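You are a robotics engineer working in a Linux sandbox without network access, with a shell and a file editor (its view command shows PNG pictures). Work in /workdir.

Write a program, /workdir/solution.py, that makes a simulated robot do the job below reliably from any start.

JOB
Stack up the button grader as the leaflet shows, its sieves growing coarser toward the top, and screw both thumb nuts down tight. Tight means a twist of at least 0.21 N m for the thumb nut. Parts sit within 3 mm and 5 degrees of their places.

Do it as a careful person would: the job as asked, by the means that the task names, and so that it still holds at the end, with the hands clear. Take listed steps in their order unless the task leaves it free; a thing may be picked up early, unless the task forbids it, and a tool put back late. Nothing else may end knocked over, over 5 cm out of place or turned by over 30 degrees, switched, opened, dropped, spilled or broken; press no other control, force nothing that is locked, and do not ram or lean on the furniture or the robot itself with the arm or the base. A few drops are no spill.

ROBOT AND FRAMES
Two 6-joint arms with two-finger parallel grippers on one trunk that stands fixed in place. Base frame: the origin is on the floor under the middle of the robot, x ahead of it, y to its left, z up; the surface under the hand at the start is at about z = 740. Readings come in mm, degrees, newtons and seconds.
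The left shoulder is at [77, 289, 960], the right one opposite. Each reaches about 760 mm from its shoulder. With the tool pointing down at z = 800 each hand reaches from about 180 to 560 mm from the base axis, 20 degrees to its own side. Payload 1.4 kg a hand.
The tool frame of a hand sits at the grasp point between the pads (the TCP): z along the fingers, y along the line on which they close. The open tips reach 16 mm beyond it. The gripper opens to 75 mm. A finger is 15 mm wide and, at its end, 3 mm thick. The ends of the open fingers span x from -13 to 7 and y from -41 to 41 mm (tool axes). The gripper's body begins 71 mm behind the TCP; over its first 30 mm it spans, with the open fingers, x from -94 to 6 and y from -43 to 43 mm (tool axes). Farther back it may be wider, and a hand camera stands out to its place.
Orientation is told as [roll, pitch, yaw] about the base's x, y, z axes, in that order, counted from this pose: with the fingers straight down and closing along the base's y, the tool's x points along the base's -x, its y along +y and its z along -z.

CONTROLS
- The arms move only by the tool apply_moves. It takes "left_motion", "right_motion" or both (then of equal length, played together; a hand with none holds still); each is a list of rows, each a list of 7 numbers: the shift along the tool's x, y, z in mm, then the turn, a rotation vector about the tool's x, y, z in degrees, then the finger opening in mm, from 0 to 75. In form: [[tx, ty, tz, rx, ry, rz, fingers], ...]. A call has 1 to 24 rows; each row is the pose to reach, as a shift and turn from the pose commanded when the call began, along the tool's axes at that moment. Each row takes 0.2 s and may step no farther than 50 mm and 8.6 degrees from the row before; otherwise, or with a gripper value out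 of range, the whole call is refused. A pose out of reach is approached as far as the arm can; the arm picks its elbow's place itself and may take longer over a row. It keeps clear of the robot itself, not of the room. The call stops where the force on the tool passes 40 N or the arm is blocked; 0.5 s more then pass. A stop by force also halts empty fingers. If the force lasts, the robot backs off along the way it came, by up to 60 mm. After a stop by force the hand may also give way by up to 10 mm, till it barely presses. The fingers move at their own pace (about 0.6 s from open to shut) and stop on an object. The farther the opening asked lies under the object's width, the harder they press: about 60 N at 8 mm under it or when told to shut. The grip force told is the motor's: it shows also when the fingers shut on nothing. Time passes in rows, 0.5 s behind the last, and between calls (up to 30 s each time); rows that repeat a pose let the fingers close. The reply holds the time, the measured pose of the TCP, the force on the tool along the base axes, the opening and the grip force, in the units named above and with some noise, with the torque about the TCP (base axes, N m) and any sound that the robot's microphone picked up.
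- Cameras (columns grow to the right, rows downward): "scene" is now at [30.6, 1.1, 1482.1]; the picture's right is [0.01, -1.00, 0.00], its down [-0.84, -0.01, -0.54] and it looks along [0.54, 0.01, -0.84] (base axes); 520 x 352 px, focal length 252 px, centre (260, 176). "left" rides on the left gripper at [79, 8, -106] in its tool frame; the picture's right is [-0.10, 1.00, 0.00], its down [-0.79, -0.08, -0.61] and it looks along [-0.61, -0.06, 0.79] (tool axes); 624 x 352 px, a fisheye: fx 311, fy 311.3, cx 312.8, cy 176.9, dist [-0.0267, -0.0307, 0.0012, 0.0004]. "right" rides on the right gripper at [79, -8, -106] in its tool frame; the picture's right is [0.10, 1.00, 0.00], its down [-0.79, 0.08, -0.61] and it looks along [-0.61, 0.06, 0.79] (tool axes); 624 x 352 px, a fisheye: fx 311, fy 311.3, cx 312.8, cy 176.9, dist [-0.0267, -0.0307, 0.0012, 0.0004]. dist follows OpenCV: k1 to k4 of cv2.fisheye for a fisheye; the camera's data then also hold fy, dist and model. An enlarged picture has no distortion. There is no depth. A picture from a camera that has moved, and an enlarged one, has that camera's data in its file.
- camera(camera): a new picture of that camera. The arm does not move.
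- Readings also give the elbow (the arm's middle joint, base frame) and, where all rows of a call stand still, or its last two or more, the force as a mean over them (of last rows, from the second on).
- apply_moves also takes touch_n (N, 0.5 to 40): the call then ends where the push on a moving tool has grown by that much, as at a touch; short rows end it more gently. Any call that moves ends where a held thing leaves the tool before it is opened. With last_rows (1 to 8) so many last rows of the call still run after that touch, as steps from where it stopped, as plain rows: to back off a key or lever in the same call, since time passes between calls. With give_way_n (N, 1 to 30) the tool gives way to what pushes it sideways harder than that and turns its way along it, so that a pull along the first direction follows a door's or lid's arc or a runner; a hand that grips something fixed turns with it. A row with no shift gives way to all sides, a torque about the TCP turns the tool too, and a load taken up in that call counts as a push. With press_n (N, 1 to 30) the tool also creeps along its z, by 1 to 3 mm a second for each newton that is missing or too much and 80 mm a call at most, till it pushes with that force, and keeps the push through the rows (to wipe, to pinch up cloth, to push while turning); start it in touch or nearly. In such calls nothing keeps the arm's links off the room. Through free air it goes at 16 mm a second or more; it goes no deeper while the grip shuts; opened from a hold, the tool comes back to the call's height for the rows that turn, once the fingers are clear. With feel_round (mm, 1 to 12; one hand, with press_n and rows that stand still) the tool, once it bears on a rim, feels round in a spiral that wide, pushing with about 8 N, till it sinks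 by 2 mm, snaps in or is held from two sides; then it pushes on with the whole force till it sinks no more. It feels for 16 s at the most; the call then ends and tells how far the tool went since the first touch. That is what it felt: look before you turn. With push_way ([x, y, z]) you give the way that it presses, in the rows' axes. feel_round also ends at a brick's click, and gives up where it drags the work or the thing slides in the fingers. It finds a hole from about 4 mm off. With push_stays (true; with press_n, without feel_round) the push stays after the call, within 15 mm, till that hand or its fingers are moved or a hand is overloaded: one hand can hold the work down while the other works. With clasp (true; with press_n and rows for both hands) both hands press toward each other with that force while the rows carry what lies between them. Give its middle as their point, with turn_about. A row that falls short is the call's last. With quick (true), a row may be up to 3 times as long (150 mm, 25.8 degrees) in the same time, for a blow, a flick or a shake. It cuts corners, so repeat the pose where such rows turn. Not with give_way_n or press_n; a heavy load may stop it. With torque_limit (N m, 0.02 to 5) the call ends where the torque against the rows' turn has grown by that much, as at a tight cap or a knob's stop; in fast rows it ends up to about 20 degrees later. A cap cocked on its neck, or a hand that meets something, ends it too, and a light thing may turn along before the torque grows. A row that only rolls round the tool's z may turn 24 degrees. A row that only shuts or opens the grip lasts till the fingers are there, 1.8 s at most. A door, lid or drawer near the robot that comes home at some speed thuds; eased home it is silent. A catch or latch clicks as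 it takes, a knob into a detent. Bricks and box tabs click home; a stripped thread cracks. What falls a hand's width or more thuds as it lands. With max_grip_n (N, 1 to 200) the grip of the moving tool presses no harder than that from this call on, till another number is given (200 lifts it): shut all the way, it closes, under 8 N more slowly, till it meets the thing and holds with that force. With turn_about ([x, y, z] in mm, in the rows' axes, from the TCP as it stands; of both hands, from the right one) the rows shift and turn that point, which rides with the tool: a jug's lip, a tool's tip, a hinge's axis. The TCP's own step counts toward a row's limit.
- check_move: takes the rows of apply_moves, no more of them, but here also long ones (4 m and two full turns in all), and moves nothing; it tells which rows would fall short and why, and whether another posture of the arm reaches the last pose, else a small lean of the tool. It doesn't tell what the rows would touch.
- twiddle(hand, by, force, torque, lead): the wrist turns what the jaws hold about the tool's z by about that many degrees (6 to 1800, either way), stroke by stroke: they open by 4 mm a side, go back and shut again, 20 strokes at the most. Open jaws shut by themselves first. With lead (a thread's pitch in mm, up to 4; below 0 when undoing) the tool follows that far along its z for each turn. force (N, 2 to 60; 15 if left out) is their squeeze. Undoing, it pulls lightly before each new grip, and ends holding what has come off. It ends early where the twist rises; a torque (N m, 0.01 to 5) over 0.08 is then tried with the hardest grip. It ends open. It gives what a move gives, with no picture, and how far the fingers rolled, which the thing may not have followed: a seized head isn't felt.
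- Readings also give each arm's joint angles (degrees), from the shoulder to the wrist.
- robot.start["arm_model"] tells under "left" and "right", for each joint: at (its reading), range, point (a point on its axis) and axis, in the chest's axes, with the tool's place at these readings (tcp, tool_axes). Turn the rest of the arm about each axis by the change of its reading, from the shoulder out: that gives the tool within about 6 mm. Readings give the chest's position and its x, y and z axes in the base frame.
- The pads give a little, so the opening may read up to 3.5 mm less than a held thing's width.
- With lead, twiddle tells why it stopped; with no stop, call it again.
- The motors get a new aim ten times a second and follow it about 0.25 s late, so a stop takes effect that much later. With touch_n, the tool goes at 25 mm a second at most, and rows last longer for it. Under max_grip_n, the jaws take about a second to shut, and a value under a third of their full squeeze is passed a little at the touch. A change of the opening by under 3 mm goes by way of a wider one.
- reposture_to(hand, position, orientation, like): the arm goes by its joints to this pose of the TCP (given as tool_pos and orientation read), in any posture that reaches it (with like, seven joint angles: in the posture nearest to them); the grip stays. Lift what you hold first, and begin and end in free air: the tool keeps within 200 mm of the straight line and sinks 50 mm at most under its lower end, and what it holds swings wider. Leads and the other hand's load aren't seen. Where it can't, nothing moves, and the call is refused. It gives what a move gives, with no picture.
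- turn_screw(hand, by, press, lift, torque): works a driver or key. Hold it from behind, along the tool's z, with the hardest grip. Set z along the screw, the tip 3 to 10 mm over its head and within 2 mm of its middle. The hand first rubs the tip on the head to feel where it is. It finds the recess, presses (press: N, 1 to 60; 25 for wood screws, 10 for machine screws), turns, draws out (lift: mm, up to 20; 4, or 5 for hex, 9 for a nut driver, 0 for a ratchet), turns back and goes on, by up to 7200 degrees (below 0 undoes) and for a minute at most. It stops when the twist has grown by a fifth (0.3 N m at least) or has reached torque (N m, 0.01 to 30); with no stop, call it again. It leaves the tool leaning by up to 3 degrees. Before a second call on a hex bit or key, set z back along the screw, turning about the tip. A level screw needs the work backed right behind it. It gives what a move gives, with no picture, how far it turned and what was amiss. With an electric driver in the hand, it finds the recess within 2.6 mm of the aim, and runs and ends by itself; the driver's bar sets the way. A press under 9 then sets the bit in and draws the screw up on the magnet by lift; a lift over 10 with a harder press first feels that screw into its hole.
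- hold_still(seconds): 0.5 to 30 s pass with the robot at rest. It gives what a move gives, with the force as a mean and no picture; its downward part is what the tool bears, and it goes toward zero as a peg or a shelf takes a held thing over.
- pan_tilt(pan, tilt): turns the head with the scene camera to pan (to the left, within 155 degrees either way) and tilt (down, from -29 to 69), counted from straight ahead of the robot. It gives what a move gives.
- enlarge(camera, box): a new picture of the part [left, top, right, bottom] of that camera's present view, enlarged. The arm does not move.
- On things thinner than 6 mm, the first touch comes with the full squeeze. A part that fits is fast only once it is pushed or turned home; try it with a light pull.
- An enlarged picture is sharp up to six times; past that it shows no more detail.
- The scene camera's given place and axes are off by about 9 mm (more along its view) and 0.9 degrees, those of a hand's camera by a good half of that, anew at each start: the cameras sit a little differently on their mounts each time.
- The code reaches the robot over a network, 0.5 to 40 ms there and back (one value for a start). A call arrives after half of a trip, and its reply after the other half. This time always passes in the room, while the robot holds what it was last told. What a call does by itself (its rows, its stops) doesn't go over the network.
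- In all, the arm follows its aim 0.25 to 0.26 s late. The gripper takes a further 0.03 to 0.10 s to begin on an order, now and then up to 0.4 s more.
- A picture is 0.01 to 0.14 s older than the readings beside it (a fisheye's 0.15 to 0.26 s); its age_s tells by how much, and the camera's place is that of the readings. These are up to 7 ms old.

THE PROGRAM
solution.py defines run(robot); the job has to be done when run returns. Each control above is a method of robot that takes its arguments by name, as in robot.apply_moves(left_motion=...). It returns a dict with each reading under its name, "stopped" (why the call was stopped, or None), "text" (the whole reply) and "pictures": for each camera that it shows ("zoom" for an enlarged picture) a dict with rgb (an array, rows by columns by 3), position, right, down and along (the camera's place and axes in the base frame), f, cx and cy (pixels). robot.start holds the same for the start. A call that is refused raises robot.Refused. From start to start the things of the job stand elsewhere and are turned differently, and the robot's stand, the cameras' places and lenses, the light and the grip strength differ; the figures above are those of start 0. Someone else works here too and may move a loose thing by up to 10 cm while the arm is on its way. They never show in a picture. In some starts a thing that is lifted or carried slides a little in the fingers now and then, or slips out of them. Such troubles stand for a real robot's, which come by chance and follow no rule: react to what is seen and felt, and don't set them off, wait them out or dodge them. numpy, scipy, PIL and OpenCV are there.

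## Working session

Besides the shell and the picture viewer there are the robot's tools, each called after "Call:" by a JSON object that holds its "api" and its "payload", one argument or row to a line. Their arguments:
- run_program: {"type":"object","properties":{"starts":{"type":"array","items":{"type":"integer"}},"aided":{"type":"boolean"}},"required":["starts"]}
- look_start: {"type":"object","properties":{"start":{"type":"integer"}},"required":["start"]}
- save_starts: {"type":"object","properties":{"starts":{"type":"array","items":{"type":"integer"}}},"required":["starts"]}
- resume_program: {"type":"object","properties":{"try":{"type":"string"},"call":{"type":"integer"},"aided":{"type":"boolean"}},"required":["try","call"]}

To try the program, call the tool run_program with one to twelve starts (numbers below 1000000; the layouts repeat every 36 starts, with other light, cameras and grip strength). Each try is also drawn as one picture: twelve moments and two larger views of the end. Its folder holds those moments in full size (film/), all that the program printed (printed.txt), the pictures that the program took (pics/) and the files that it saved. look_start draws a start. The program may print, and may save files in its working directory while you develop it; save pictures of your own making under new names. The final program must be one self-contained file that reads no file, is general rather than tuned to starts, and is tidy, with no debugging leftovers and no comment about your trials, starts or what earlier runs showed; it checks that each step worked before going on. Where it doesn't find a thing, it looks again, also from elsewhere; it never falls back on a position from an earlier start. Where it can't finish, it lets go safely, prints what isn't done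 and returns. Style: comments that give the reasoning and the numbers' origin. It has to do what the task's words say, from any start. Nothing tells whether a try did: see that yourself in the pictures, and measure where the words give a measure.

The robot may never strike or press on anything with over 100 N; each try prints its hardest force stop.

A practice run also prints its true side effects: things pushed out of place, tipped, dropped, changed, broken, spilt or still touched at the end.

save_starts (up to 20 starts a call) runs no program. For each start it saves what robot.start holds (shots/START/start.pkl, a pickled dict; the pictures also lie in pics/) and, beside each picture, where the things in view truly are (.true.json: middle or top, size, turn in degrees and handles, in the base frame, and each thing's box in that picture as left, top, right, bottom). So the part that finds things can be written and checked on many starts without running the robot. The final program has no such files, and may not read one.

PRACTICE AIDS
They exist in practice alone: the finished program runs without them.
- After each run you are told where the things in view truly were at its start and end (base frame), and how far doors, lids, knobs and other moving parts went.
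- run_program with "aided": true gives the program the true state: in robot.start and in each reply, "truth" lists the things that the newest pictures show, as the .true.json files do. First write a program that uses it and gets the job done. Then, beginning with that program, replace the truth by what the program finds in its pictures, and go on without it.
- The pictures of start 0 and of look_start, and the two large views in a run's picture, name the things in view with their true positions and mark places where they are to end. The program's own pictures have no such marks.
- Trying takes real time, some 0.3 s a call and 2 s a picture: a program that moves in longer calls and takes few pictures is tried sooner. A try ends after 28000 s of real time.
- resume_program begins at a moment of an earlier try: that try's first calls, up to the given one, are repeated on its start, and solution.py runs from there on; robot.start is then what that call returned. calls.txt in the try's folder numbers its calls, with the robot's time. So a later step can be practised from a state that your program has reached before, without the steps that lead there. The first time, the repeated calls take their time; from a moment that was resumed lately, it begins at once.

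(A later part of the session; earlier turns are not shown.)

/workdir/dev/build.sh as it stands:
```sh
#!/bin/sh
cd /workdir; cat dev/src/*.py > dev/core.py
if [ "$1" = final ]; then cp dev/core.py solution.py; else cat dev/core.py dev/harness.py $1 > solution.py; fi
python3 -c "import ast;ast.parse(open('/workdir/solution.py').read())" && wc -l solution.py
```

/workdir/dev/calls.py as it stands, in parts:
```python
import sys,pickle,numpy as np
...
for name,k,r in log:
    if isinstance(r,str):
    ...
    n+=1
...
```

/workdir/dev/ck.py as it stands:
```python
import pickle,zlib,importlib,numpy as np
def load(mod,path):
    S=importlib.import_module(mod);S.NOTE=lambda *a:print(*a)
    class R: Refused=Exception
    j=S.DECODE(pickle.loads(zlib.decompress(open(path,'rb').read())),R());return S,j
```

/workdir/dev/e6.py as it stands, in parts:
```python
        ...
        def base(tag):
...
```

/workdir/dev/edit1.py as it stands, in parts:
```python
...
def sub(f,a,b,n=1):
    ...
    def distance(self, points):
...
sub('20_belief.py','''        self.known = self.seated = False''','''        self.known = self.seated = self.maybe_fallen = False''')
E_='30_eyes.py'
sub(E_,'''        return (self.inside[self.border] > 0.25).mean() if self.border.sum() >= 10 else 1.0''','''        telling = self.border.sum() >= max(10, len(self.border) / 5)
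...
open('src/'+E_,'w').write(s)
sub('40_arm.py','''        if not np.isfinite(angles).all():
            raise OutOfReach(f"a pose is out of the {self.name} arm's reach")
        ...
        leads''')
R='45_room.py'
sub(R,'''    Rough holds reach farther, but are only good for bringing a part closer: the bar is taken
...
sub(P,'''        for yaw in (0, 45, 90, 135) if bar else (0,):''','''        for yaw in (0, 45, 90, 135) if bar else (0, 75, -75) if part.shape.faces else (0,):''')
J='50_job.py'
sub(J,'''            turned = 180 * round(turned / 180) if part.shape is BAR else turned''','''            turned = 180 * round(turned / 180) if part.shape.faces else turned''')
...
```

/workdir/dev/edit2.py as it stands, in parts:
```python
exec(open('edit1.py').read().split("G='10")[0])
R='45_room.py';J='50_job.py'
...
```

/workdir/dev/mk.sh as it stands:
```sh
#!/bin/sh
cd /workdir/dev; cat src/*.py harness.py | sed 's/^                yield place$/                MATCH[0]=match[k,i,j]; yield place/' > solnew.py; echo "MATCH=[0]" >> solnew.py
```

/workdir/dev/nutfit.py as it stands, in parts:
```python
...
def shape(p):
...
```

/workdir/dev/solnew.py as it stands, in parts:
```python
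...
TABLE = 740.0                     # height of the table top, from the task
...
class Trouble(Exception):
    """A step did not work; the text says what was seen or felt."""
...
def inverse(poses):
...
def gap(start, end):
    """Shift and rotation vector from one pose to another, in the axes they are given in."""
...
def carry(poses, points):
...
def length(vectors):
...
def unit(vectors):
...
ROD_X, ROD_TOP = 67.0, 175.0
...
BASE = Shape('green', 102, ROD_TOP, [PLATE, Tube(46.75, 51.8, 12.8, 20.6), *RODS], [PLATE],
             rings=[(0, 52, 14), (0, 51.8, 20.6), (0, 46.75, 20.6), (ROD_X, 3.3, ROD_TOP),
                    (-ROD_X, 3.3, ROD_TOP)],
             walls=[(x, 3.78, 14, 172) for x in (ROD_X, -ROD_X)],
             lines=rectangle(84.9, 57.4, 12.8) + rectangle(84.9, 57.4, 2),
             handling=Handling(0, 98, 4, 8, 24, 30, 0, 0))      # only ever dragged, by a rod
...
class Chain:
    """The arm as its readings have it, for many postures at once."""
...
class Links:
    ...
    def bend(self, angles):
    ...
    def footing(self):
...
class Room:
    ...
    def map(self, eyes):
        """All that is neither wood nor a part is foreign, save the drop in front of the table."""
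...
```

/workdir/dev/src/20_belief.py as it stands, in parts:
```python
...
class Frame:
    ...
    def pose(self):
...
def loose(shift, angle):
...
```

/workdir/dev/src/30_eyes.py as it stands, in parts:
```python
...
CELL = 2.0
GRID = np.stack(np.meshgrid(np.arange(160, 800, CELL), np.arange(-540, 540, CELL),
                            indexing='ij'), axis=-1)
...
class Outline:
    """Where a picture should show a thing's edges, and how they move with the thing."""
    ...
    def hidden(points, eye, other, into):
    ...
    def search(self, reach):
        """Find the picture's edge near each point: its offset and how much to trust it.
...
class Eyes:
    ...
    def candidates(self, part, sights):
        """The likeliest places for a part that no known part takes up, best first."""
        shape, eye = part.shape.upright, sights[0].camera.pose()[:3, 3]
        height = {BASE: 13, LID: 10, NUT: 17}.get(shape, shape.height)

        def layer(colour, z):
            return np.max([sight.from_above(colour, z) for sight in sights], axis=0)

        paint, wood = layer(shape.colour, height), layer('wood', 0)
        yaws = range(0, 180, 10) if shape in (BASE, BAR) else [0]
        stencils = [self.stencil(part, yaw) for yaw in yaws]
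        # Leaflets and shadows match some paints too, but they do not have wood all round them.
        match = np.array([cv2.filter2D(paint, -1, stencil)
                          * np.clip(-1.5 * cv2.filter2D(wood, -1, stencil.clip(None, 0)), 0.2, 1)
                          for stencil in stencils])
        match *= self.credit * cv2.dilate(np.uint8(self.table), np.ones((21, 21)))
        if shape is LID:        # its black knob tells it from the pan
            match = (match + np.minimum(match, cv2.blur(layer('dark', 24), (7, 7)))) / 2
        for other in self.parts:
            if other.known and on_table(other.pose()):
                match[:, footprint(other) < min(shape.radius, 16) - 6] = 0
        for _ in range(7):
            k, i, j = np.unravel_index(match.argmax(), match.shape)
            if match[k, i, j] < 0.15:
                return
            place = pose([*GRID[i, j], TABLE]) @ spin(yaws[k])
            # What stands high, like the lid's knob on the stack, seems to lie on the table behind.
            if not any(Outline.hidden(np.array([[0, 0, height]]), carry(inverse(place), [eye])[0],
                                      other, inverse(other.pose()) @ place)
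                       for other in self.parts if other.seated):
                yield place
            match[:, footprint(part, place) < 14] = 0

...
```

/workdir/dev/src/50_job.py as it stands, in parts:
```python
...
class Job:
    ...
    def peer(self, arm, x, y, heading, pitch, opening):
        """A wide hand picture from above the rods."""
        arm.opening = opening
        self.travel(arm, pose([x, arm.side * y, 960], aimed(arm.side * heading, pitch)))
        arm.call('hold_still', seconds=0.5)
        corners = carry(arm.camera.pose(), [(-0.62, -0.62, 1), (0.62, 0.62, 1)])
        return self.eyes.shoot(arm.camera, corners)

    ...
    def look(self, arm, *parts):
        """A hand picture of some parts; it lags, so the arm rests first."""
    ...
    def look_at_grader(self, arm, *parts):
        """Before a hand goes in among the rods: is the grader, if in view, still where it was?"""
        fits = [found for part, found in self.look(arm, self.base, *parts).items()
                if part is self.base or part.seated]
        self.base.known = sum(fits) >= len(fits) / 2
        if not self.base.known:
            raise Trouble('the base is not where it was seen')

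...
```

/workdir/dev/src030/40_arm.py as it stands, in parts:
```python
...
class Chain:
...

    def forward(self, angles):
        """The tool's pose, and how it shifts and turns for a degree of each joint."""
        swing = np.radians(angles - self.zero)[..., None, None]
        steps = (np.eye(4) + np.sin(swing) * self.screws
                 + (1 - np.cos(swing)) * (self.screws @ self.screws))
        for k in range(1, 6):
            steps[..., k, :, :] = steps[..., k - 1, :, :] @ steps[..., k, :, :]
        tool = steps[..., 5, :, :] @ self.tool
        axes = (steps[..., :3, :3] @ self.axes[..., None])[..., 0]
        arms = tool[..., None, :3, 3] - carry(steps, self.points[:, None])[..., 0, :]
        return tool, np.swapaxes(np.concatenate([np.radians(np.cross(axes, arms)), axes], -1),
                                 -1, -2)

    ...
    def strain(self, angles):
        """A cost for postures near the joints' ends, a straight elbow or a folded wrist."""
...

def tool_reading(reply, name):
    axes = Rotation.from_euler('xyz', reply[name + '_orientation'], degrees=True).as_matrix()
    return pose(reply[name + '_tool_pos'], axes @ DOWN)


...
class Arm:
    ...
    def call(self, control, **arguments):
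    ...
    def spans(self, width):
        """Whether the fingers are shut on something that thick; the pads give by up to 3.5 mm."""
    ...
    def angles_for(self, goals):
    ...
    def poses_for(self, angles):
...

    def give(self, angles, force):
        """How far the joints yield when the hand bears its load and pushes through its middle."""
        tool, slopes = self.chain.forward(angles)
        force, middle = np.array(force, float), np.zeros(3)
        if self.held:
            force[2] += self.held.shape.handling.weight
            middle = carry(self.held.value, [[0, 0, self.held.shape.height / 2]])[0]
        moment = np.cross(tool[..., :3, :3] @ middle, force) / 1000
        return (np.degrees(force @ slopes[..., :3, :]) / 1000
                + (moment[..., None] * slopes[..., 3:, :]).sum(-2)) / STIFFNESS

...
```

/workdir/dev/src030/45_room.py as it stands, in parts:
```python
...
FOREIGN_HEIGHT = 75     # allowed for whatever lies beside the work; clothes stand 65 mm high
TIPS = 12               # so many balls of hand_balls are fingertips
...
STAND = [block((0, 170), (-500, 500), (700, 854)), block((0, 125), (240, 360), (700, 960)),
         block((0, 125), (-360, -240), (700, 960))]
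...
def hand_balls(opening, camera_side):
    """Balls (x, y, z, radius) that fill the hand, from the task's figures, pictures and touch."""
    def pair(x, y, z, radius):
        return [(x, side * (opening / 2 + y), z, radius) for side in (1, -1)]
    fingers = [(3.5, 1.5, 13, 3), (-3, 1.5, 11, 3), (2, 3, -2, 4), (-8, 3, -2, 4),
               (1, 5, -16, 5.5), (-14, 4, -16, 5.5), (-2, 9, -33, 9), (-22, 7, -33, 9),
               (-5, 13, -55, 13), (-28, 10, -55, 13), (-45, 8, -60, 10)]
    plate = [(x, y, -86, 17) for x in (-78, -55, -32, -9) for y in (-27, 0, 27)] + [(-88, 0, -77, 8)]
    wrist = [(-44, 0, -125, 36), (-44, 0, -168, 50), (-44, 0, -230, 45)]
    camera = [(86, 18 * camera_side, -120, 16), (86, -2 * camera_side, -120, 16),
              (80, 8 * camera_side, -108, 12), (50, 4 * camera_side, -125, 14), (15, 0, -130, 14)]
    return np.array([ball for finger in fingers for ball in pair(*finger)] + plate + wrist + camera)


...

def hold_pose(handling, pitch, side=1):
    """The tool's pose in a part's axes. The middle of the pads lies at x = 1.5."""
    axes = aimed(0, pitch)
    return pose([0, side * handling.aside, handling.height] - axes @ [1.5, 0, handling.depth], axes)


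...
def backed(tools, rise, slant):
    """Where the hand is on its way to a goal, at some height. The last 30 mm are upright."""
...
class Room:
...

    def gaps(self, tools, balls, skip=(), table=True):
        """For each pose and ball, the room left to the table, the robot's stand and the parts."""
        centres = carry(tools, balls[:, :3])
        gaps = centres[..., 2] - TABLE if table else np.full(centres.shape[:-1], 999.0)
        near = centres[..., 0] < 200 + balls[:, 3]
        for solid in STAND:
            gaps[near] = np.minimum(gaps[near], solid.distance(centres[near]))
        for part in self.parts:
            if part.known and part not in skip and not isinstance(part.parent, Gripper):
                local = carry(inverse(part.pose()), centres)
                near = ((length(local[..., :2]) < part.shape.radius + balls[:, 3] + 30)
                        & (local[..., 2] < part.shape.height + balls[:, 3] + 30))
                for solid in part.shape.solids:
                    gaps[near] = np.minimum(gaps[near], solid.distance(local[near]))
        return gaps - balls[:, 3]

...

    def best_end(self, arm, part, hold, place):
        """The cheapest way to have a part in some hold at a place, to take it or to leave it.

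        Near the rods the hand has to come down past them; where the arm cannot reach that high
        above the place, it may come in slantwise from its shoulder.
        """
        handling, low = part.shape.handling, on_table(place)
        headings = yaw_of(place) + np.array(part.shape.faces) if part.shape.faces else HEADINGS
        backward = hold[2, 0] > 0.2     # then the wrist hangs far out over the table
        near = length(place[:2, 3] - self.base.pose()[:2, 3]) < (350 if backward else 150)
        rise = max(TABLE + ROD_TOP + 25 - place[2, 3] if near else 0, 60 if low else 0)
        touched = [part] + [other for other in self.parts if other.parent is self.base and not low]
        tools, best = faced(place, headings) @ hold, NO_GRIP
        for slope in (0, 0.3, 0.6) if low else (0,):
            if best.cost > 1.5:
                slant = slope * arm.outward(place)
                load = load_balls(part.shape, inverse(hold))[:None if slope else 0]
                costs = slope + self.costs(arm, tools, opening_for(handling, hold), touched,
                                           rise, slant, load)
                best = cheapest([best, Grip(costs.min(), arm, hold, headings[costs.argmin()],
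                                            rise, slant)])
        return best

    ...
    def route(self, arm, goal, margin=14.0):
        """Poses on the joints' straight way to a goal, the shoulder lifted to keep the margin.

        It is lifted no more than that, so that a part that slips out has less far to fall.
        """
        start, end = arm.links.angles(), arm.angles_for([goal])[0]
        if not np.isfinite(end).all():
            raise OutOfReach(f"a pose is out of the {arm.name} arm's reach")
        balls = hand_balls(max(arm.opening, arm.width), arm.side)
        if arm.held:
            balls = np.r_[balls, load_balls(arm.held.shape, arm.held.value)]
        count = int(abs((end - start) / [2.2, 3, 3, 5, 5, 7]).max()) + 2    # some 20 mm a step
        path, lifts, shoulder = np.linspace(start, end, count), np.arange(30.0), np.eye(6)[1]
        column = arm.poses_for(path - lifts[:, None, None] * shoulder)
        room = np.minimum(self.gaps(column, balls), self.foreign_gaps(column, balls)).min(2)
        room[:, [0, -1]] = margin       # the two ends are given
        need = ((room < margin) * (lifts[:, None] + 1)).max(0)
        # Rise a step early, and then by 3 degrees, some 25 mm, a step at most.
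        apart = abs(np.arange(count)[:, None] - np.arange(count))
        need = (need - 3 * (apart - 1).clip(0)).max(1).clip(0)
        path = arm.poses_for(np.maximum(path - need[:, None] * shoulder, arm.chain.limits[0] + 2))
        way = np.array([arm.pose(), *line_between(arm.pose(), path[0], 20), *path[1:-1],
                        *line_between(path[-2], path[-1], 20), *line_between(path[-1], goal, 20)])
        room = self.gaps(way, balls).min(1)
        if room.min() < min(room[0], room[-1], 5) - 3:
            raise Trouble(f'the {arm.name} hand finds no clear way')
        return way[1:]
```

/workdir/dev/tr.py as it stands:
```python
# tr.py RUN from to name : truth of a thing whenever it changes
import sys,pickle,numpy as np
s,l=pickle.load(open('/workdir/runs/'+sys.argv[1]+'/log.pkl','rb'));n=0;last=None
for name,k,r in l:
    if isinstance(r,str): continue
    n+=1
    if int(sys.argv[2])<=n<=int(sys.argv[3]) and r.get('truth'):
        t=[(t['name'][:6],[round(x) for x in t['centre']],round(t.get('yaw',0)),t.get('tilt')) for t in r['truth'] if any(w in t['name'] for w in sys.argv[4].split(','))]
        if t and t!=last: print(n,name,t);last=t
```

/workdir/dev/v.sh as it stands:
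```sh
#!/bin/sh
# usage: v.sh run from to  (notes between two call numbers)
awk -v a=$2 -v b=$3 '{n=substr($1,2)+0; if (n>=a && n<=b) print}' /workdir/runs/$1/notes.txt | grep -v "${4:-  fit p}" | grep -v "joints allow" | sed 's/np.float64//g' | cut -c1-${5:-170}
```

View /workdir/pics/a.png

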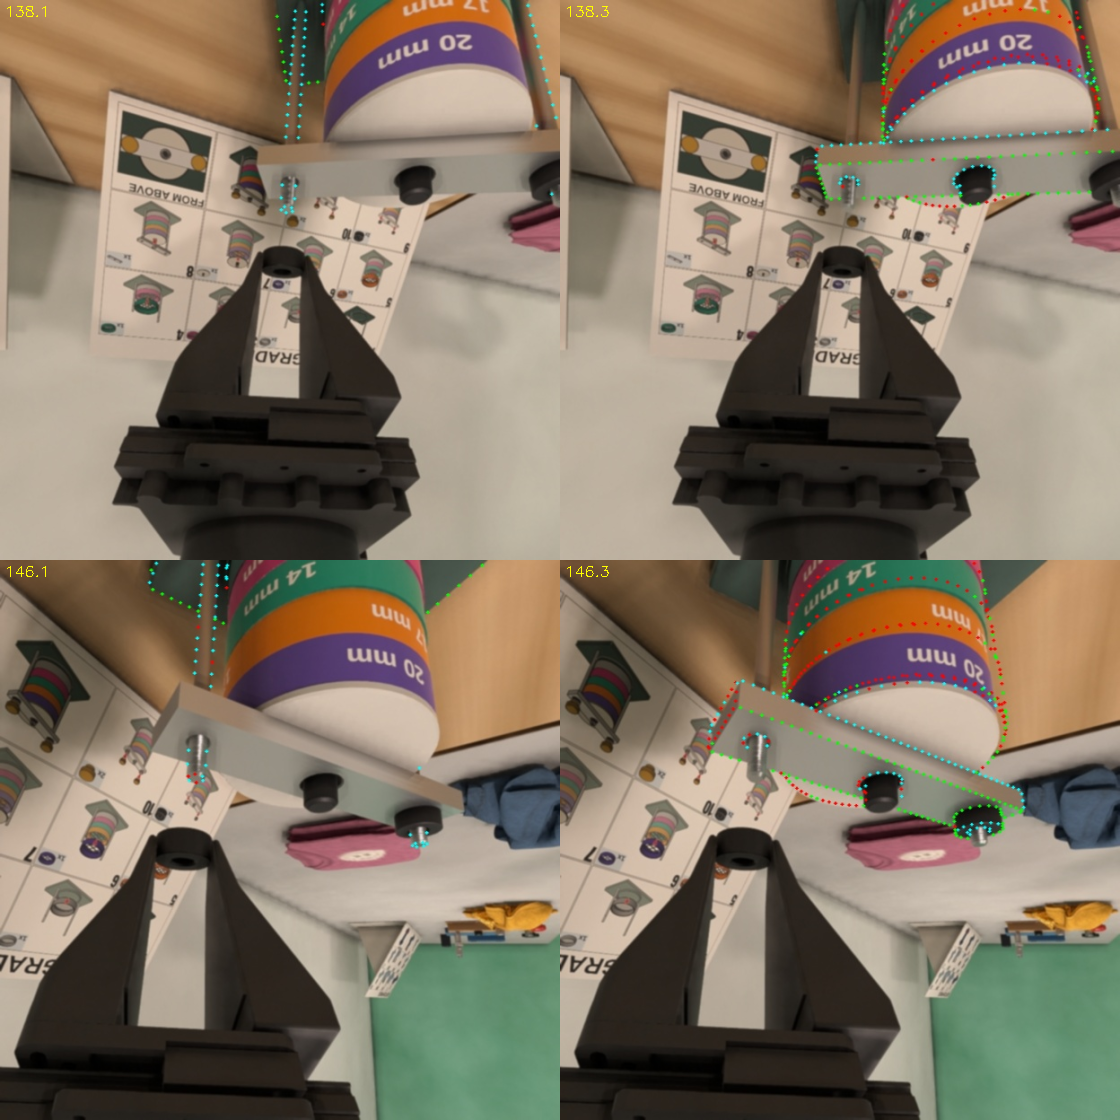

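```bash
cd /workdir/dev; python3 tr.py 031_start126 300 920 base; echo; python3 tr.py 031_start116 800 1090 base;  ./v.sh 031_start116 811 890 | cut -c1-175; python3 calls.py 031_start116 868 878 left | cut -c1-190
```

```text
300 apply_moves [('grader', [530, -22, 828], -94, 0)]
786 apply_moves [('grader', [530, -22, 828], -94, 1)]
789 apply_moves [('grader', [543, -23, 834], -94, 8)]
790 apply_moves [('grader', [542, -23, 834], -94, 8)]
791 apply_moves [('grader', [538, -17, 828], -100, 0)]

800 enlarge [('grader', [526, 106, 828], -17, 0)]
876 apply_moves [('grader', [526, 107, 828], -17, 0)]
[811 1373s] XDONE
[821 1383s] settle thumb nut {0: 0.7, 90: 0.79, 180: 0.67, 58: 0.75}
[821 1383s] search: missing []
[821 1383s]   err base(-14.4,-7.6,-0.2) catc(-12.7,-7.6,-0.2) pink(-13.7,-7.9,-0.2) teal(-13.7,-6.9,-0.2) oran(-13.8,-7.7,-0.3) purp(-14.0,-7.2,-0.2) lid(-13.9,-7.2,-0.2)
[826 1397s] settle thumb nut {0: 0.29, 90: 0.63, 180: 0.28, 58: 0.48}
[826 1397s]   err thum(-11.7,-8.3,0.5 t90)
[827 1401s] relay thumb nut 2.77 2.62 4 (array([400., -12.]), -75.0)
[827 1401s] PICK thumb nut 0.15 right 10 ((179.67930736095647), 60, array([ 0.,  0., -0.]))
[835 1415s]     landed [-0.01 -0.81 -0.97 -0.1   0.17  0.06]
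[836 1416s] gripped thumb nut 30.6 26.5 [ 0.23 -0.66 -0.45 -0.1   0.16  0.06]
[836 1416s]   err thum(-11.3,-7.7,0.5 t90)
[839 1419s] in hand True [ 0.73 -0.05 -0.09 -0.14  1.32 -0.05]
[839 1419s]   err thum(-11.6,-7.9,0.7 t91)
[848 1432s] released thumb nut True [-0.29  0.51  0.   -0.   -0.    1.25]
[848 1432s]   err base(-14.3,-7.7,-0.2) thum(-16.3,-4.0,0.5 t90)
[849 1434s] PICK thumb nut 2.13 left 50 ((-73.83375619052448), 60, array([ 0., -0., -0.]))
[861 1462s]     landed [ 2.17 -0.62  0.59 -0.18 -0.33  0.11]
[863 1465s]     landed [ 0.54 -0.36  0.74 -0.04 -0.23 -0.05]
[864 1466s] gripped thumb nut 30.6 26.1 [ 0.7  -0.11  1.02 -0.02 -0.24 -0.13]
[864 1466s]   err thum(-15.5,-3.7,0.5 t90)
[867 1469s] in hand True [-1.24 -0.07 -0.56 -0.07 -0.82  0.17]
[867 1469s]   err thum(-16.7,-2.9,1.0 t90)
[867 1469s] relay thumb nut 2.32 0.71 6 (array([352.,  36.]), 0.0)
[870 1483s]   TEXT the left forearm leant on something, up to 19 N
[871 1484s]   TEXT the left forearm leant on something, up to 16 N
[873 1487s]   TEXT the left forearm leant on something, up to 24 N
[874 1487s]   TEXT the left forearm leant on something, up to 28 N
[874 1487s]   TEXT stopped in row 1 (left hand): the force on the tool passed its limit at 40 N (the readings are from after the stop); the commanded pose is now the meas
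[875 1488s] TROUBLE the left arm stopped: stopped in row 1 (left hand): the force on the tool passed its limit at 40 N (the readings are from after the stop); the command
[875 1488s] CHECKPOINT 875
[884 1514s] settle thumb nut {0: 0, 90: 0.05, 180: 0, 58: 0}
[884 1514s]   err 
[885 1520s] TROUBLE the thumb nut is not where it was seen
[885 1520s] CHECKPOINT 885
868 apply_moves 24 [ -44.7  -39.2  -91.6   -5.9   16.8 -104.6    0. ] [362.7  26.3 923.9] [-37.4  12.8  22.9] [ 24.8  18.2   0.  108.8  29.8  57.4  58.9] [-3.1  1.7  0. ] None
869 apply_moves 15 [ -0.6 -14.3 -46.7  -8.5   1.9 -55.7   0. ] [366.6  46.2 959.3] [-1.2 35.6 80.3] [ 20.6  16.3   0.  103.8  50.7  55.4 104.1] [ 0.   0.1 -2.5] None
870 apply_moves 14 [-110.1   12.7  152.4   -1.9   -0.3   -0.6    0. ] [401.9  36.7 825.1] [-13.8  37.1  73.7] [ 20.1  33.4   0.  117.1   9.8  55.3 104.7] [-6.8  2.8  9. ] None
871 hold_still   [401.8  36.7 825.1] [-13.8  37.1  73.7] [ 20.1  33.4   0.  117.1   9.8  55.3 104.7] [-6.8  3.7  9.4] None
872 enlarge   None
    cam [370.   43.7 952.8] 0.237
873 apply_moves 10 [-14.8  -3.3  25.    0.1   0.2   1.    0. ] [400.9  35.8 820. ] [-12.   38.6  74.7] [ 19.9  35.1   0.  116.3  10.2  53.7 104.8] [-18.1  10.   22.3] None
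874 apply_moves 1 [ 0.  0.  0. -0. -0. -0. 45.] [395.8  37.7 830.7] [-9.  40.9 76.8] [ 19.2  33.9   0.  116.1  13.4  51.2 105.2] [0.2 0.7 1.5] stopped in row 1 (left hand): the force on the 
875 reposture_to   [397.3  38.3 830.7] [-9.3 40.7 76.8] [ 19.1  33.8   0.  116.1  13.2  51.4 105.3] [1.1 0.3 0.8] None
876 apply_moves 11 [  93.    13.  -108.4   -4.7   -5.5   -0.8   45. ] [365.7  43.3 964.3] [-2.  36.1 79.6] [ 21.   15.7   0.  103.8  50.5  55.1 104.4] [ 1.2  0.7 -1.8] None
877 apply_moves 24 [-274.3  105.1 -215.6   -4.3  -34.    30.    45. ] [322.2 402.3 975.9] [-7.4 -0.9 51.3] [-28.6   7.    0.   98.3  71.   83.5  22.9] [ 0.  -1.4 -0.9] None
878 apply_moves 10 [ -8.5 110.9 -31.9  -9.6  -0.1   9.8  45. ] [239.3 480.4 994.6] [ 1.8 -1.8 41.6] [-43.7   4.    0.   96.9  77.3  91.7  -2.1] [ 1.7  0.6 -1.4] None
```

```bash
cd /workdir/dev; ./v.sh 031_start126 758 795 | cut -c1-150; python3 calls.py 031_start126 783 792 left | cut -c1-170;  python3 calls.py 031_start126 783 792 right | cut -c1-170 | head -3; grep -l "leant\|forearm\|struck\|upper arm" ../runs/*/notes.txt; grep -h "TEXT" ../runs/02[78]*/notes.txt ../runs/03*/notes.txt | sed 's/.*TEXT //; s/[0-9.]\+/N/g' | cut -c1-100 | sort | uniq -c | sort -rn | head -20
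```

```text
[759 1254s] settle thumb nut {0: 0.54, 90: 0.75, 180: 0.54, 58: 0.66}
[759 1254s] search: missing []
[759 1254s]   err base(-11.6,10.8,-0.3) catc(-11.2,10.3,-0.3) pink(-11.1,10.1,-0.1) teal(-11.3,11.2,-0.1) oran(-10.7,10.4,-0.3) purp(-10.8,11.0,-0.2) 
[765 1270s] settle thumb nut {0: 0.33, 90: 0.73, 180: 0.23, 58: 0.55}
[765 1270s]   err thum(-15.6,12.2,0.5 t90)
[766 1273s] PICK thumb nut 4.26 left 50 ((-82.04802120073435), 60, array([ 0., -0., -0.]))
[779 1300s]     landed [ 0.98 -0.07 -0.09  0.09 -0.2  -0.15]
[780 1301s] gripped thumb nut 30.7 27.6 [ 1.52 -0.21  1.51  0.07 -0.14 -0.25]
[780 1301s]   err thum(-13.8,12.9,-0.5 t90)
[783 1304s] in hand True [-1.62  0.08 -0.74  0.37 -1.83  0.17]
[783 1304s]   err thum(-14.7,12.6,0.2 t90)
[783 1304s] relay thumb nut 1.47 0.5 1 (array([376., -12.]), 0.0)
[786 1315s]   TEXT the left forearm leant on something, up to 19 N
[787 1316s]   TEXT the left forearm leant on something, up to 19 N
[789 1319s]   TEXT the left forearm leant on something, up to 24 N
[790 1320s]   TEXT the left forearm leant on something, up to 24 N
[791 1322s]   TEXT the left forearm leant on something, up to 23 N
[792 1322s]   TEXT the left forearm leant on something, up to 5 N
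[793 1322s] released thumb nut False [0. 0. 0. 0. 0. 0.]
[793 1322s]   err base(-19.4,2.6,-0.2)
[794 1326s]   TEXT the left forearm leant on something, up to 5 N
783 enlarge   None
    cam [399.9 295.  827.4] 0.19
784 apply_moves 24 [-182.9  -65.    45.   -11.3   29.8 -134.4    0. ] [386.8   2.9 944.9] [-14.9  35.   43.9] [24.5 36.5  0.  77.9 63.1 52.4 73.9] [-1.3  1.7 -1.5] None
785 apply_moves 7 [ 18.6 -17.3   1.6  -3.4  -1.2 -19.8   0. ] [388.2 -17.2 956.9] [ 3.  35.8 68.3] [27.  37.9  0.  72.4 69.6 54.1 94.4] [-7.9  3.3 -3. ] None
786 apply_moves 13 [-100.    -6.4  141.8    0.2    1.1    0.     0. ] [401.5 -27.3 820.2] [-3.8 36.4 64.6] [27.4 48.2  0.  87.8 37.8 53.9 95.2] [-6.5  3.2  7.3] None
787 hold_still   [401.6 -27.3 820.2] [-3.8 36.4 64.6] [27.4 48.2  0.  87.8 37.8 53.9 95.2] [-3.9  1.8  6.5] None
788 enlarge   None
    cam [387.  -21.9 951.2] 0.198
789 apply_moves 10 [-21.6  -8.1  19.6   1.    0.    0.5   0. ] [437.3 -36.7 813.5] [-14.6  36.1  58.7] [26.4 51.2  0.  85.2 29.  53.9 94.7] [-7.6  2.7  7.7] None
790 apply_moves 1 [ 0. -0.  0.  0.  0. -0. 45.] [436.5 -36.  813.9] [-13.8  36.2  59.4] [26.4 51.3  0.  84.9 29.8 53.8 94.9] [-8.7  3.9  8. ] None
791 apply_moves 6 [ 56.8 -48.3 -79.1  11.6   0.2   8.1  45. ] [422.3 -26.2 825.4] [-7.3 36.4 63.4] [26.1 49.2  0.  84.8 37.3 53.9 94.7] [ 2.9 -0.3 -3.4] None
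792 hold_still   [422.3 -26.1 825.1] [-7.2 36.4 63.4] [26.1 49.3  0.  84.8 37.3 53.9 94.7] [ 0.4  1.6 -2.4] None
783 enlarge   None
    cam [399.9 295.  827.4] 0.19
784 apply_moves   [ 231.6 -472.2  988.6] [  0.1   0.1 -39.9] [-44.3   3.3   0.   99.3  77.5  89.9  -4.5] [ 1.3 -0.7  0.1] None
../runs/028_start90/notes.txt
../runs/030_start115/notes.txt
../runs/030_start119/notes.txt
../runs/030_start123/notes.txt
../runs/031_start113/notes.txt
../runs/031_start116/notes.txt
../runs/031_start119/notes.txt
../runs/031_start121/notes.txt
../runs/031_start126/notes.txt
     42 the right forearm leant on something, up to N N
     25 the left forearm leant on something, up to N N
      5 right hand out of reach, approached as far as the arm can: row N (row N: the arm would meet the robo
      5 left hand out of reach, approached as far as the arm can: row N (row N: the arm can't take that pose
      4 left hand out of reach, approached as far as the arm can: row N (row N: the arm would meet the robot
      2 stopped in row N (left hand): the arm was blocked (forearm on something outside); the commanded pose
      1 stopped in row N (right hand): the held thing left the tool; the commanded pose is now the measured 
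      1 stopped in row N (left hand): the held thing left the tool; the commanded pose is now the measured o
      1 stopped in row N (left hand): the force on the tool passed its limit at N N (the readings are from a
      1 stopped in row N (left hand): the arm was blocked; the commanded pose is now the measured one
      1 right hand out of reach, approached as far as the arm can: row N (row N: the arm can't take that pos
```

```bash
cd /workdir/dev; cat > t_fore.py <<'EOF'
import sys,pickle,numpy as np
import solnew as S
s,l=pickle.load(open('/workdir/runs/'+sys.argv[1]+'/log.pkl','rb'));l=[e for e in l if not isinstance(e[2],str)]
arm=sys.argv[2];c=S.Chain(s['arm_model'][arm],s['chest position'])
print(c.points,c.axes,c.zero)
def links(a):
    sw=np.radians(a-c.zero)[...,None,None];st=np.eye(4)+np.sin(sw)*c.screws+(1-np.cos(sw))*(c.screws@c.screws)
    for k in range(1,6): st[k]=st[k-1]@st[k]
    return st
for n in map(int,sys.argv[3].split(',')):
    r=l[n-1][2];a=np.array(r[arm+'_joint angles'])[S.JOINTS];st=links(a);T=st[5]@c.tool
    P=np.array([S.carry(st[k],[c.points[k]])[0] for k in range(6)])
    print(n,a,'tcp',T[:3,3],'elbow',r[arm+'_elbow']);print('  joints',P[2:].round().tolist());print('  in tool',S.carry(S.inverse(T),P[2:]).round().tolist())
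    print('  ',[(t['name'],t['centre']) for t in r.get('truth',[]) if t['centre'][2]>885])
EOF
python3 t_fore.py 031_start116 left 870,873
```

```text
[[  60.1  300.2  919.3]
 [  79.8  296.5  960.2]
 [ 166.1  280.3 1209.1]
 [ 414.   233.8 1206.1]
 [ 453.6  226.3 1132.5]
 [ 415.2  233.3 1096.8]] [[ 0.    0.   -1.  ]
 [ 0.18  0.98  0.  ]
 [ 0.18  0.98  0.  ]
 [ 0.18  0.98  0.  ]
 [ 0.98 -0.18  0.01]
 [-0.01  0.01  1.  ]] [10.63 19.45 85.01 74.92 89.54 10.43]
870 [ 20.1  33.4 117.1   9.8  55.3 104.7] tcp [402.22  36.96 825.14] elbow [215.4, 242.2, 1180.8]
  joints [[215.0, 243.0, 1181.0], [378.0, 184.0, 997.0], [436.0, 163.0, 941.0], [404.0, 153.0, 900.0]]
  in tool [[98.0, 142.0, -417.0], [-3.0, 11.0, -227.0], [-34.0, -38.0, -166.0], [-44.0, 0.0, -131.0]]
   [('grader lid', [526.0, 104.0, 892.0]), ('clamp bar', [526.0, 106.0, 892.0]), ('collar', [590.0, 87.0, 903.0]), ('collar', [462.0, 126.0, 902.0]), ('thumb nut', [461.0, 125.0, 918.0])]
873 [ 19.9  35.1 116.3  10.2  53.7 104.8] tcp [400.74  35.76 819.91] elbow [218.5, 243.9, 1177.0]
  joints [[222.0, 242.0, 1176.0], [381.0, 184.0, 990.0], [439.0, 163.0, 932.0], [405.0, 153.0, 893.0]]
  in tool [[104.0, 145.0, -412.0], [-2.0, 11.0, -226.0], [-34.0, -38.0, -166.0], [-44.0, 0.0, -131.0]]
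   [('grader lid', [526.0, 104.0, 892.0]), ('clamp bar', [526.0, 106.0, 892.0]), ('collar', [590.0, 87.0, 903.0]), ('collar', [462.0, 125.0, 902.0]), ('thumb nut', [462.0, 125.0, 918.0])]
```

```bash
cd /workdir/dev; cat > t_fore2.py <<'EOF'
import sys,pickle,glob,re,numpy as np
from ck import load
def links(c,a):
    sw=np.radians(a-c.zero)[...,None,None];st=np.eye(4)+np.sin(sw)*c.screws+(1-np.cos(sw))*(c.screws@c.screws)
    for k in range(1,6): st[k]=st[k-1]@st[k]
    return st
for run in sys.argv[1:]:
    d='/workdir/runs/'+run;s,l=pickle.load(open(d+'/log.pkl','rb'));l=[e for e in l if not isinstance(e[2],str)]
    cks=sorted(int(re.search(r'ck_(\d+)',f)[1]) for f in glob.glob(d+'/ck_*.bin'));prev=-9
    for n,(name,k,r) in enumerate(l,1):
        m=re.search(r'the (\w+) (\w+) leant on something, up to (\d+)',r.get('text',''))
        if not m: continue
        first=n-prev>4;prev=n
        if not first: continue
        S,j=load('solnew',f'{d}/ck_{max(c for c in cks if c<=n)}.bin');arm=j.arms[m[1]=='right'];c=arm.chain
        a=np.array(r[arm.name+'_joint angles'])[S.JOINTS];a=a+arm.links.bend(a);st=arm.links.footing()@links(c,a);T=st[5]@c.tool
        P=np.array([S.carry(st[k],[c.points[k]])[0] for k in range(6)])
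        pts=[(0,0,z) for z in (144,169)]
        nuts=[t for t in r['truth'] if t['name']=='thumb nut' and t['centre'][2]>900]
        G=[(x+rr*np.cos(t),rr*np.sin(t),z) for t in np.linspace(0,6.28,24) for x,rr,z in [(67,4,175),(-67,4,175),(0,50,144),(0,8,169)]]+[(x,y,156) for x in np.linspace(-83,83,20) for y in (16,-16)]
        G=S.carry(j.base.pose(),G)
        for t in nuts:
            x=min(G[:2],key=lambda g:S.length(g[:2]-t['centre'][:2]))-j.base.pose()[:3,0]*4
            G=np.r_[G,[(x[0]+15*np.cos(u),x[1]+15*np.sin(u),927) for u in np.linspace(0,6.28,24)]]
        ds=[S.length(G-p).min() for p in (P[3],(P[3]+P[4])/2,P[4],P[5])]
        g=G[S.length(G-P[4]).argmin()]
        ax=st[4][:3,:3]@c.axes[4];loc=g-P[4];up=S.unit(P[3]-P[4]);up=S.unit(up-ax*(up@ax))
        print(run,n,name,m[3],'N',a.round(),'d(P3,mid,P4,P5)',np.round(ds),'in link4 (axis,up,side)',np.round([loc@ax,loc@up,loc@np.cross(ax,up)]),'tool',S.carry(S.inverse(T),[g])[0].round(),flush=True)
EOF
python3 t_fore2.py 028_start90 030_start115 030_start119 030_start123 031_start113 031_start116 031_start119 031_start121 031_start126 | cut -c1-200; ./v.sh 028_start90 0 2000 | grep -B6 -A3 leant | head -30 | cut -c1-150
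```

```text
028_start90 280 apply_moves 4 N [ 26.  45. 101.  18.  51. -65.] d(P3,mid,P4,P5) [131.  90.  50.  72.] in link4 (axis,up,side) [-24. -39. -20.] tool [ -35.  -74. -148.]
030_start115 550 apply_moves 10 N [23. 47. 96. 36. 54. 87.] d(P3,mid,P4,P5) [130.  90.  53.  78.] in link4 (axis,up,side) [-41. -26.  20.] tool [ -48.   81. -134.]
030_start119 639 apply_moves 4 N [ 26.  48.  96.  29.  54. 100.] d(P3,mid,P4,P5) [124.  83.  42.  72.] in link4 (axis,up,side) [-30. -30.  -4.] tool [ -52.   72. -145.]
030_start119 713 apply_moves 5 N [ 26.  49.  96.  29.  54. 100.] d(P3,mid,P4,P5) [124.  82.  41.  72.] in link4 (axis,up,side) [-29. -29.  -4.] tool [ -52.   71. -146.]
030_start123 390 apply_moves 14 N [33. 61. 67. 43. 54. 98.] d(P3,mid,P4,P5) [123.  82.  41.  71.] in link4 (axis,up,side) [-23. -32. -13.] tool [ -65.   65. -149.]
031_start113 489 apply_moves 17 N [ 45.  57.  74.  53. 125. -82.] d(P3,mid,P4,P5) [115.  79.  47.  59.] in link4 (axis,up,side) [-24. -24. -32.] tool [ -41.  -65. -128.]
031_start116 870 apply_moves 19 N [ 20.  34. 117.  11.  55. 104.] d(P3,mid,P4,P5) [111.  70.  34.  46.] in link4 (axis,up,side) [ 17. -19.  22.] tool [ -24.  -53. -138.]
031_start116 926 apply_moves 12 N [ 19.  36. 112.  22.  54.  96.] d(P3,mid,P4,P5) [104.  65.  32.  41.] in link4 (axis,up,side) [ 12. -14.  27.] tool [ -26.  -49. -139.]
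031_start119 436 apply_moves 15 N [ 21.  52.  90.  54. 122. -63.] d(P3,mid,P4,P5) [117.  81.  56. 105.] in link4 (axis,up,side) [-47.   2.  31.] tool [-106.  -66. -185.]
031_start121 554 apply_moves 13 N [25. 58. 76. 47. 54. 88.] d(P3,mid,P4,P5) [127.  89.  57.  90.] in link4 (axis,up,side) [-50. -13.  26.] tool [ -34.   89. -140.]
031_start121 710 apply_moves 8 N [30. 61. 69. 47. 53. 95.] d(P3,mid,P4,P5) [121.  82.  50.  92.] in link4 (axis,up,side) [-32. -17. -35.] tool [ -76.   75. -174.]
031_start121 718 apply_moves 4 N [30. 53. 48. 78. 53. 94.] d(P3,mid,P4,P5) [245. 204. 163. 160.] in link4 (axis,up,side) [ -47. -153.  -30.] tool [-152.   95.  -61.]
031_start126 288 apply_moves 6 N [ 26.  45. 101.  18.  51. -64.] d(P3,mid,P4,P5) [132.  91.  51.  72.] in link4 (axis,up,side) [-24. -40. -20.] tool [ -35.  -75. -148.]
031_start126 786 apply_moves 19 N [27. 49. 88. 39. 54. 90.] d(P3,mid,P4,P5) [131.  91.  50.  75.] in link4 (axis,up,side) [ 32. -38.   2.] tool [ -64.  -72. -135.]
[263 400s]   err base(-21.7,-11.9,-0.3) lid(-21.0,-11.8,0.1)
[264 402s] SEATED lid [-0.76  0.67  0.39] ca[0. 0.] pi[-1.  0.] te[0. 0.] or[0. 0.] pu[0. 1.] li[-1.  1.]
[264 402s] CHECKPOINT 264
[264 402s] PICK clamp bar 3.06 right 41 ((95.9473419106676), (200.06102669047334), array([ 0.,  0., -0.]))
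[276 430s]     landed [-1.98 -2.07 -4.52 -0.68  0.63 -0.06]
[278 433s]     landed [-3.19 -0.6  -4.14 -0.31  0.85  0.04]
[280 437s]   TEXT the right forearm leant on something, up to 4 N
[280 437s]     landed [-2.99 -2.36 -3.73 -0.41  0.86 -0.23]
[281 438s] gripped clamp bar 31.6 46.3 [-2.99 -2.38 -3.17 -0.32  1.03 -0.25]
[281 438s]   err clam(-25.9,-11.7,-0.1)
```

```bash
cd /workdir/dev; cat > /tmp/e.py <<'EOF'
exec(open('edit1.py').read().split("G='10")[0])
E='30_eyes.py';J='50_job.py';A='40_arm.py';R='45_room.py'
sub(A,'''    def forward(self, angles):
        """The tool's pose, and how it shifts and turns for a degree of each joint."""
        swing = np.radians(angles - self.zero)[..., None, None]
        steps = (np.eye(4) + np.sin(swing) * self.screws
                 + (1 - np.cos(swing)) * (self.screws @ self.screws))
        for k in range(1, 6):
            steps[..., k, :, :] = steps[..., k - 1, :, :] @ steps[..., k, :, :]
        tool = steps[..., 5, :, :] @ self.tool
        axes = (steps[..., :3, :3] @ self.axes[..., None])[..., 0]
        arms = tool[..., None, :3, 3] - carry(steps, self.points[:, None])[..., 0, :]
''','''    def unfold(self, angles):
        """The tool's pose, and each joint's axis with a point on it."""
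        swing = np.radians(angles - self.zero)[..., None, None]
        steps = (np.eye(4) + np.sin(swing) * self.screws
                 + (1 - np.cos(swing)) * (self.screws @ self.screws))
        for k in range(1, 6):
            steps[..., k, :, :] = steps[..., k - 1, :, :] @ steps[..., k, :, :]
        return (steps[..., 5, :, :] @ self.tool, (steps[..., :3, :3] @ self.axes[..., None])[..., 0],
                carry(steps, self.points[:, None])[..., 0, :])

    def forward(self, angles):
        """The tool's pose, and how it shifts and turns for a degree of each joint."""
        tool, axes, points = self.unfold(angles)
        arms = tool[..., None, :3, 3] - points
''')
sub(A,'''    def give(self, angles, force):''','''    def forearm(self, angles):
        """Balls along the forearm, and round the wrist's motor, which touches at up to 57 mm."""
        joints = self.chain.unfold(angles)[2][..., 2:5, :]
        blend = np.array([(0.5, 0.5, 0), (0.25, 0.75, 0), (0, 1, 0), (0, 0, 1)])
        return balls_at(carry(self.links.footing(), blend @ joints), [45, 45, 45, 57])

    def give(self, angles, force):''')
sub(A,'''def tool_reading(''','''def balls_at(centres, radii):
    return np.concatenate([centres, np.broadcast_to(radii, centres.shape[:-1])[..., None]], -1)


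def tool_reading(''')
sub(R,"wrist = [(-44, 0, -125, 36), (-44, 0, -168, 50), (-44, 0, -230, 45)]","wrist = [(-44, 0, -125, 36), (-44, 0, -168, 45)]")
sub(R,'''def hold_pose(''','''def placed(tools, balls):
    return balls_at(carry(tools, balls[:, :3]), balls[:, 3])


def hold_pose(''')
s=open('src/'+R).read()
a=s.index("    def gaps(self, tools");b=s.index("    def best_end(")
s=s[:a]+'''    def gaps(self, balls, skip=(), table=True):
        """The room that the tightest ball has to the table, the robot's stand and the parts."""
        centres, radii = balls[..., :3], balls[..., 3]
        gaps = centres[..., 2] - TABLE if table else np.full(radii.shape, 999.0)
        near = centres[..., 0] < 200 + radii
        for solid in STAND:
            gaps[near] = np.minimum(gaps[near], solid.distance(centres[near]))
        for part in self.parts:
            if part.known and part not in skip and not isinstance(part.parent, Gripper):
                local = carry(inverse(part.pose()), centres)
                near = ((length(local[..., :2]) < part.shape.radius + radii + 30)
                        & (local[..., 2] < part.shape.height + radii + 30))
                for solid in part.shape.solids:
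                    gaps[near] = np.minimum(gaps[near], solid.distance(local[near]))
        return (gaps - radii).min(-1)

    def foreign_gaps(self, balls):
        above = balls[..., 2] - TABLE
        if not self.base.known:     # its rods may stand anywhere
            return (above - ROD_TOP - balls[..., 3]).min(-1)
        cell = ((balls[..., :2] - GRID[0, 0]) / CELL).clip(0, np.subtract(GRID.shape[:2], 1))
        beside = self.foreign[cell[..., 0].astype(int), cell[..., 1].astype(int)]
        return (np.maximum(beside, above - FOREIGN_HEIGHT) - balls[..., 3]).min(-1)

    def costs(self, arm, tools, opening, touched, rise, slant=0, load=np.zeros((0, 4))):
        """How awkward each pose is to reach from `rise` above; infinite if it cannot be done.

        The fingertips and the load are meant to come close to the table and the `touched` parts.
        """
        angles = arm.angles_for(tools)
        costs = arm.chain.strain(angles)
        fine = np.isfinite(costs)
        if fine.any():
            tools, balls, steps = tools[fine], hand_balls(opening, arm.side), int(rise / 12) + 2
            column = np.array([backed(tools, lift, slant) for lift in np.linspace(0, rise, steps)])
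            top = arm.angles_for(column[-1])
            tips = self.gaps(placed(column, np.r_[balls[:TIPS], load]), touched, table=False).min(0)
            hand = placed(column, balls[TIPS:])
            forearm = arm.forearm(np.linspace(angles[fine], np.nan_to_num(top), steps))
            body = np.minimum(self.gaps(hand), self.gaps(forearm)).min(0)
            risk = (2 * np.exp(-tips.clip(0) / 3) + 4 * np.exp(-body.clip(0) / 6)
                    + 1.5 * (self.foreign_gaps(hand[0]) < 5) + arm.chain.strain(top) / 3)
            for goal in (goal for culprit, goal in self.shunned if culprit is arm):
                risk += 1.5 * np.exp(-(gap(tools, goal) ** 2 / loose(40, 20) ** 2).sum(1))
            costs[fine] += np.where((tips > 0.5) & (body > 2), risk, np.inf)
        return costs

'''+s[b:]
open('src/'+R,'w').write(s)
sub(R,'''        column = arm.poses_for(path - lifts[:, None, None] * shoulder)
        room = np.minimum(self.gaps(column, balls), self.foreign_gaps(column, balls)).min(2)
''','''        column = path - lifts[:, None, None] * shoulder
        column = np.concatenate([placed(arm.poses_for(column), balls), arm.forearm(column)], -2)
        room = np.minimum(self.gaps(column), self.foreign_gaps(column))
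''')
sub(R,"room = self.gaps(way, balls).min(1)","room = self.gaps(placed(way, balls))")
sub(E,'''            if not any(Outline.hidden(np.array([[0, 0, height]]), carry(inverse(place), [eye])[0],
                                      other, inverse(other.pose()) @ place)
                       for other in self.parts if other.seated):
''','''            top = carry(place, [[0, 0, height]])
            if shape is BASE or not any(Outline.hidden(top, eye, other, inverse(other.pose()))
                                        for other in self.parts if other.seated):
''')
sub(E,'''        match = np.array([cv2.filter2D(paint, -1, stencil)
                          * np.clip(-1.5 * cv2.filter2D(wood, -1, stencil.clip(None, 0)), 0.2, 1)
                          for stencil in stencils])
''','''        match = np.array([weighed(paint, stencil)
                          * np.clip(-1.5 * weighed(wood, stencil.clip(None, 0)), 0.2, 1)
                          for stencil in stencils])
''')
sub(E,'''        paint, wood = layer(''','''        def weighed(picture, stencil):
            return cv2.filter2D(picture, -1, stencil, borderType=cv2.BORDER_REPLICATE)

        paint, wood = layer(''')
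sub(J,'''        arm.call('hold_still', seconds=0.5)
        if arm.held and not arm.spans(''','''        if 'leant on' in arm.call('hold_still', seconds=0.5)['text']:
            raise Trouble(f'the {arm.name} arm leans on something')
        if arm.held and not arm.spans(''')
sub(J,'''        fits = [found for part, found in self.look(arm, self.base, *parts).items()
                if part is self.base or part.seated]
        self.base.known = sum(fits) >= len(fits) / 2
''','''        found = self.look(arm, self.base, *parts)
        fits = [found[part] for part in found if part is self.base or part.seated]
        self.base.known = found.get(self.base) or sum(fits) >= len(fits) / 2
''')
EOF
python3 /tmp/e.py; grep -n "gaps(" src/*.py x_drop.py lays4.py | grep -v "def "; ./mk.sh; sed -n 1,60p lays4.py
```

```text
src/45_room.py:158:            tips = self.gaps(placed(column, np.r_[balls[:TIPS], load]), touched, table=False).min(0)
src/45_room.py:161:            body = np.minimum(self.gaps(hand), self.gaps(forearm)).min(0)
src/45_room.py:163:                    + 1.5 * (self.foreign_gaps(hand[0]) < 5) + arm.chain.strain(top) / 3)
src/45_room.py:241:        room = np.minimum(self.gaps(column), self.foreign_gaps(column))
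src/45_room.py:250:        room = self.gaps(placed(way, balls))
import sys; from lays import *
def row(n):
    t=time.time();j=job(n);j.room=S.Room(j.parts,j.arms);j.room.floor[:]=(S.GRID[...,0]>235)&(S.GRID[...,0]<760)&(abs(S.GRID[...,1])<400);j.planner=S.Planner(j.room);out=[]
    S.NOTE=lambda *a: out.append(' '.join(str(round(float(x),2) if isinstance(x,(float,np.floating)) else x) for x in a)) if a[0] not in('rehearsed','  drag') or (a[0]=='rehearsed' and a[2]>3) else 0
    j.locate=lambda *a:0
    for p in j.parts:
        if not p.known: p.put(None,S.pose([300,-350,740]),S.sliding(1,1));p.known=True
    def pick(part,grip): out.append(f'pick {grip.cost:.1f} {grip.arm.name} {S.tilt_of(grip.hold@S.pose(axes=S.DOWN)):.0f} {grip[3:]}');j.cur=part
    def set_down(arm,place): j.cur.value=place
    def drag(rod,step):
        g=j.planner.rod_grip(rod,step);j.base.value=S.dragged(j.base.pose(),rod,step);out.append(f'DRAG {rod} {step[0]} {g.cost:.1f} {g.arm and g.arm.name} {g[3]} -> {j.base.pose()[:2,3]} {S.yaw_of(j.base.pose())%180:.0f} hard {j.planner.hardship(j.base.pose()):.2f}')
    j.pick,j.set_down,j.drag=pick,set_down,drag
    try: j.prepare()
    except S.Trouble as e: out.append('TROUBLE '+str(e))
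    return f'{n} ({time.time()-t:.0f}s): '+'; '.join(out).replace('np.float64','')
if __name__=='__main__':
    import multiprocessing as mp
    with mp.Pool(2) as P:
        for o in P.imap(row,[int(a) for a in sys.argv[1:]] or range(20)): print(o)
```

```bash
cd /workdir/dev; head -12 lays.py | cut -c1-200; export OMP_NUM_THREADS=1 OPENBLAS_NUM_THREADS=1; ./build.sh; time python3 lays4.py | cut -c1-330
```

```text
import sys,pickle,numpy as np,time
sys.path.insert(0,'/workdir')
import solution as S
LAY=pickle.load(open('/workdir/dev/layouts.pkl','rb'))
def job(n):
    class R: start=pickle.load(open(f'/workdir/shots/{n}/start.pkl','rb'))
    j=S.Job(R());used=[]
    for p in j.parts:
        t=[t for t in LAY[n] if t['name']==S.TN.get(p.name,p.name) and t not in used]
        if t: t=t[0];used.append(t);p.put(None,S.pose([*t['centre'][:2],740])@S.spin(t['yaw']),S.sliding(.5,.7));p.known=True

    return j
2426 solution.py
0 (5s): hardship 2.29; rehearsed clamp bar 3.76
1 (5s): hardship 1.66
2 (5s): hardship 1.44
3 (5s): hardship 2.58
4 (5s): hardship 2.3; rehearsed clamp bar 3.83
5 (29s): hardship 1.42; rehearsed clamp bar inf; relay clamp bar 8.72 1.84 22 (array([352.,  60.]), 90.0); pick 6.9 left 41 ((-96.00000000000001), (200.0), array([ 0.28, -0.11, -0.  ]))
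6 (16s): hardship inf; rehearsed thumb nut 3.81; DRAG 67.0 -35 0.5 right 32.0 -> [530.16 101.54] 74 hard 1.72; hardship 1.72; rehearsed thumb nut 3.81
7 (5s): hardship 1.88
8 (6s): hardship 1.84
9 (24s): hardship inf; relay clamp bar 1.72 1.64 1 (array([424.,  84.]), 90.0); pick 0.1 left 0 ((-109.0), 60, array([ 0., -0., -0.])); DRAG -67.0 -55 0.5 left -16.0 -> [582.01  92.53] 1 hard 2.30; hardship 2.3
10 (7s): hardship 1.68
11 (21s): hardship inf; relay collar 1.01 0.63 1 (array([400.,  36.]), 0.0); pick 0.4 right 20 ((24.0), (200.0), array([ 0.,  0., -0.])); DRAG -67.0 -35 0.5 left -32.0 -> [538.79 -61.2 ] 117 hard 1.65; hardship 1.65
12 (6s): hardship 1.66
13 (25s): hardship inf; rehearsed clamp bar inf; relay clamp bar 1.96 1.71 2 (array([376., -12.]), 0.0); pick 0.3 left 10 ((-90.0), 60, array([ 0., -0., -0.])); DRAG -67.0 -55 0.5 right 24.0 -> [594.33  -4.23] 42 hard 2.41; hardship 2.41
14 (4s): hardship 2.06
15 (5s): hardship 2.04
16 (5s): hardship 1.82; rehearsed clamp bar 3.03; rehearsed collar 3.2
17 (6s): hardship 1.97
18 (7s): hardship 1.9; rehearsed clamp bar 5.8; relay clamp bar 3.3 2.52 6 (array([400., -36.]), 90.0); pick 0.8 left 28 ((-83.0), (200.0), array([ 0., -0., -0.]))
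19 (34s): hardship 1.99; rehearsed clamp bar 3.64; rehearsed thumb nut 3.96; rehearsed thumb nut inf; relay thumb nut inf inf 30 None
real	2m7.928s
user	3m41.448s
sys	0m0.813s
```

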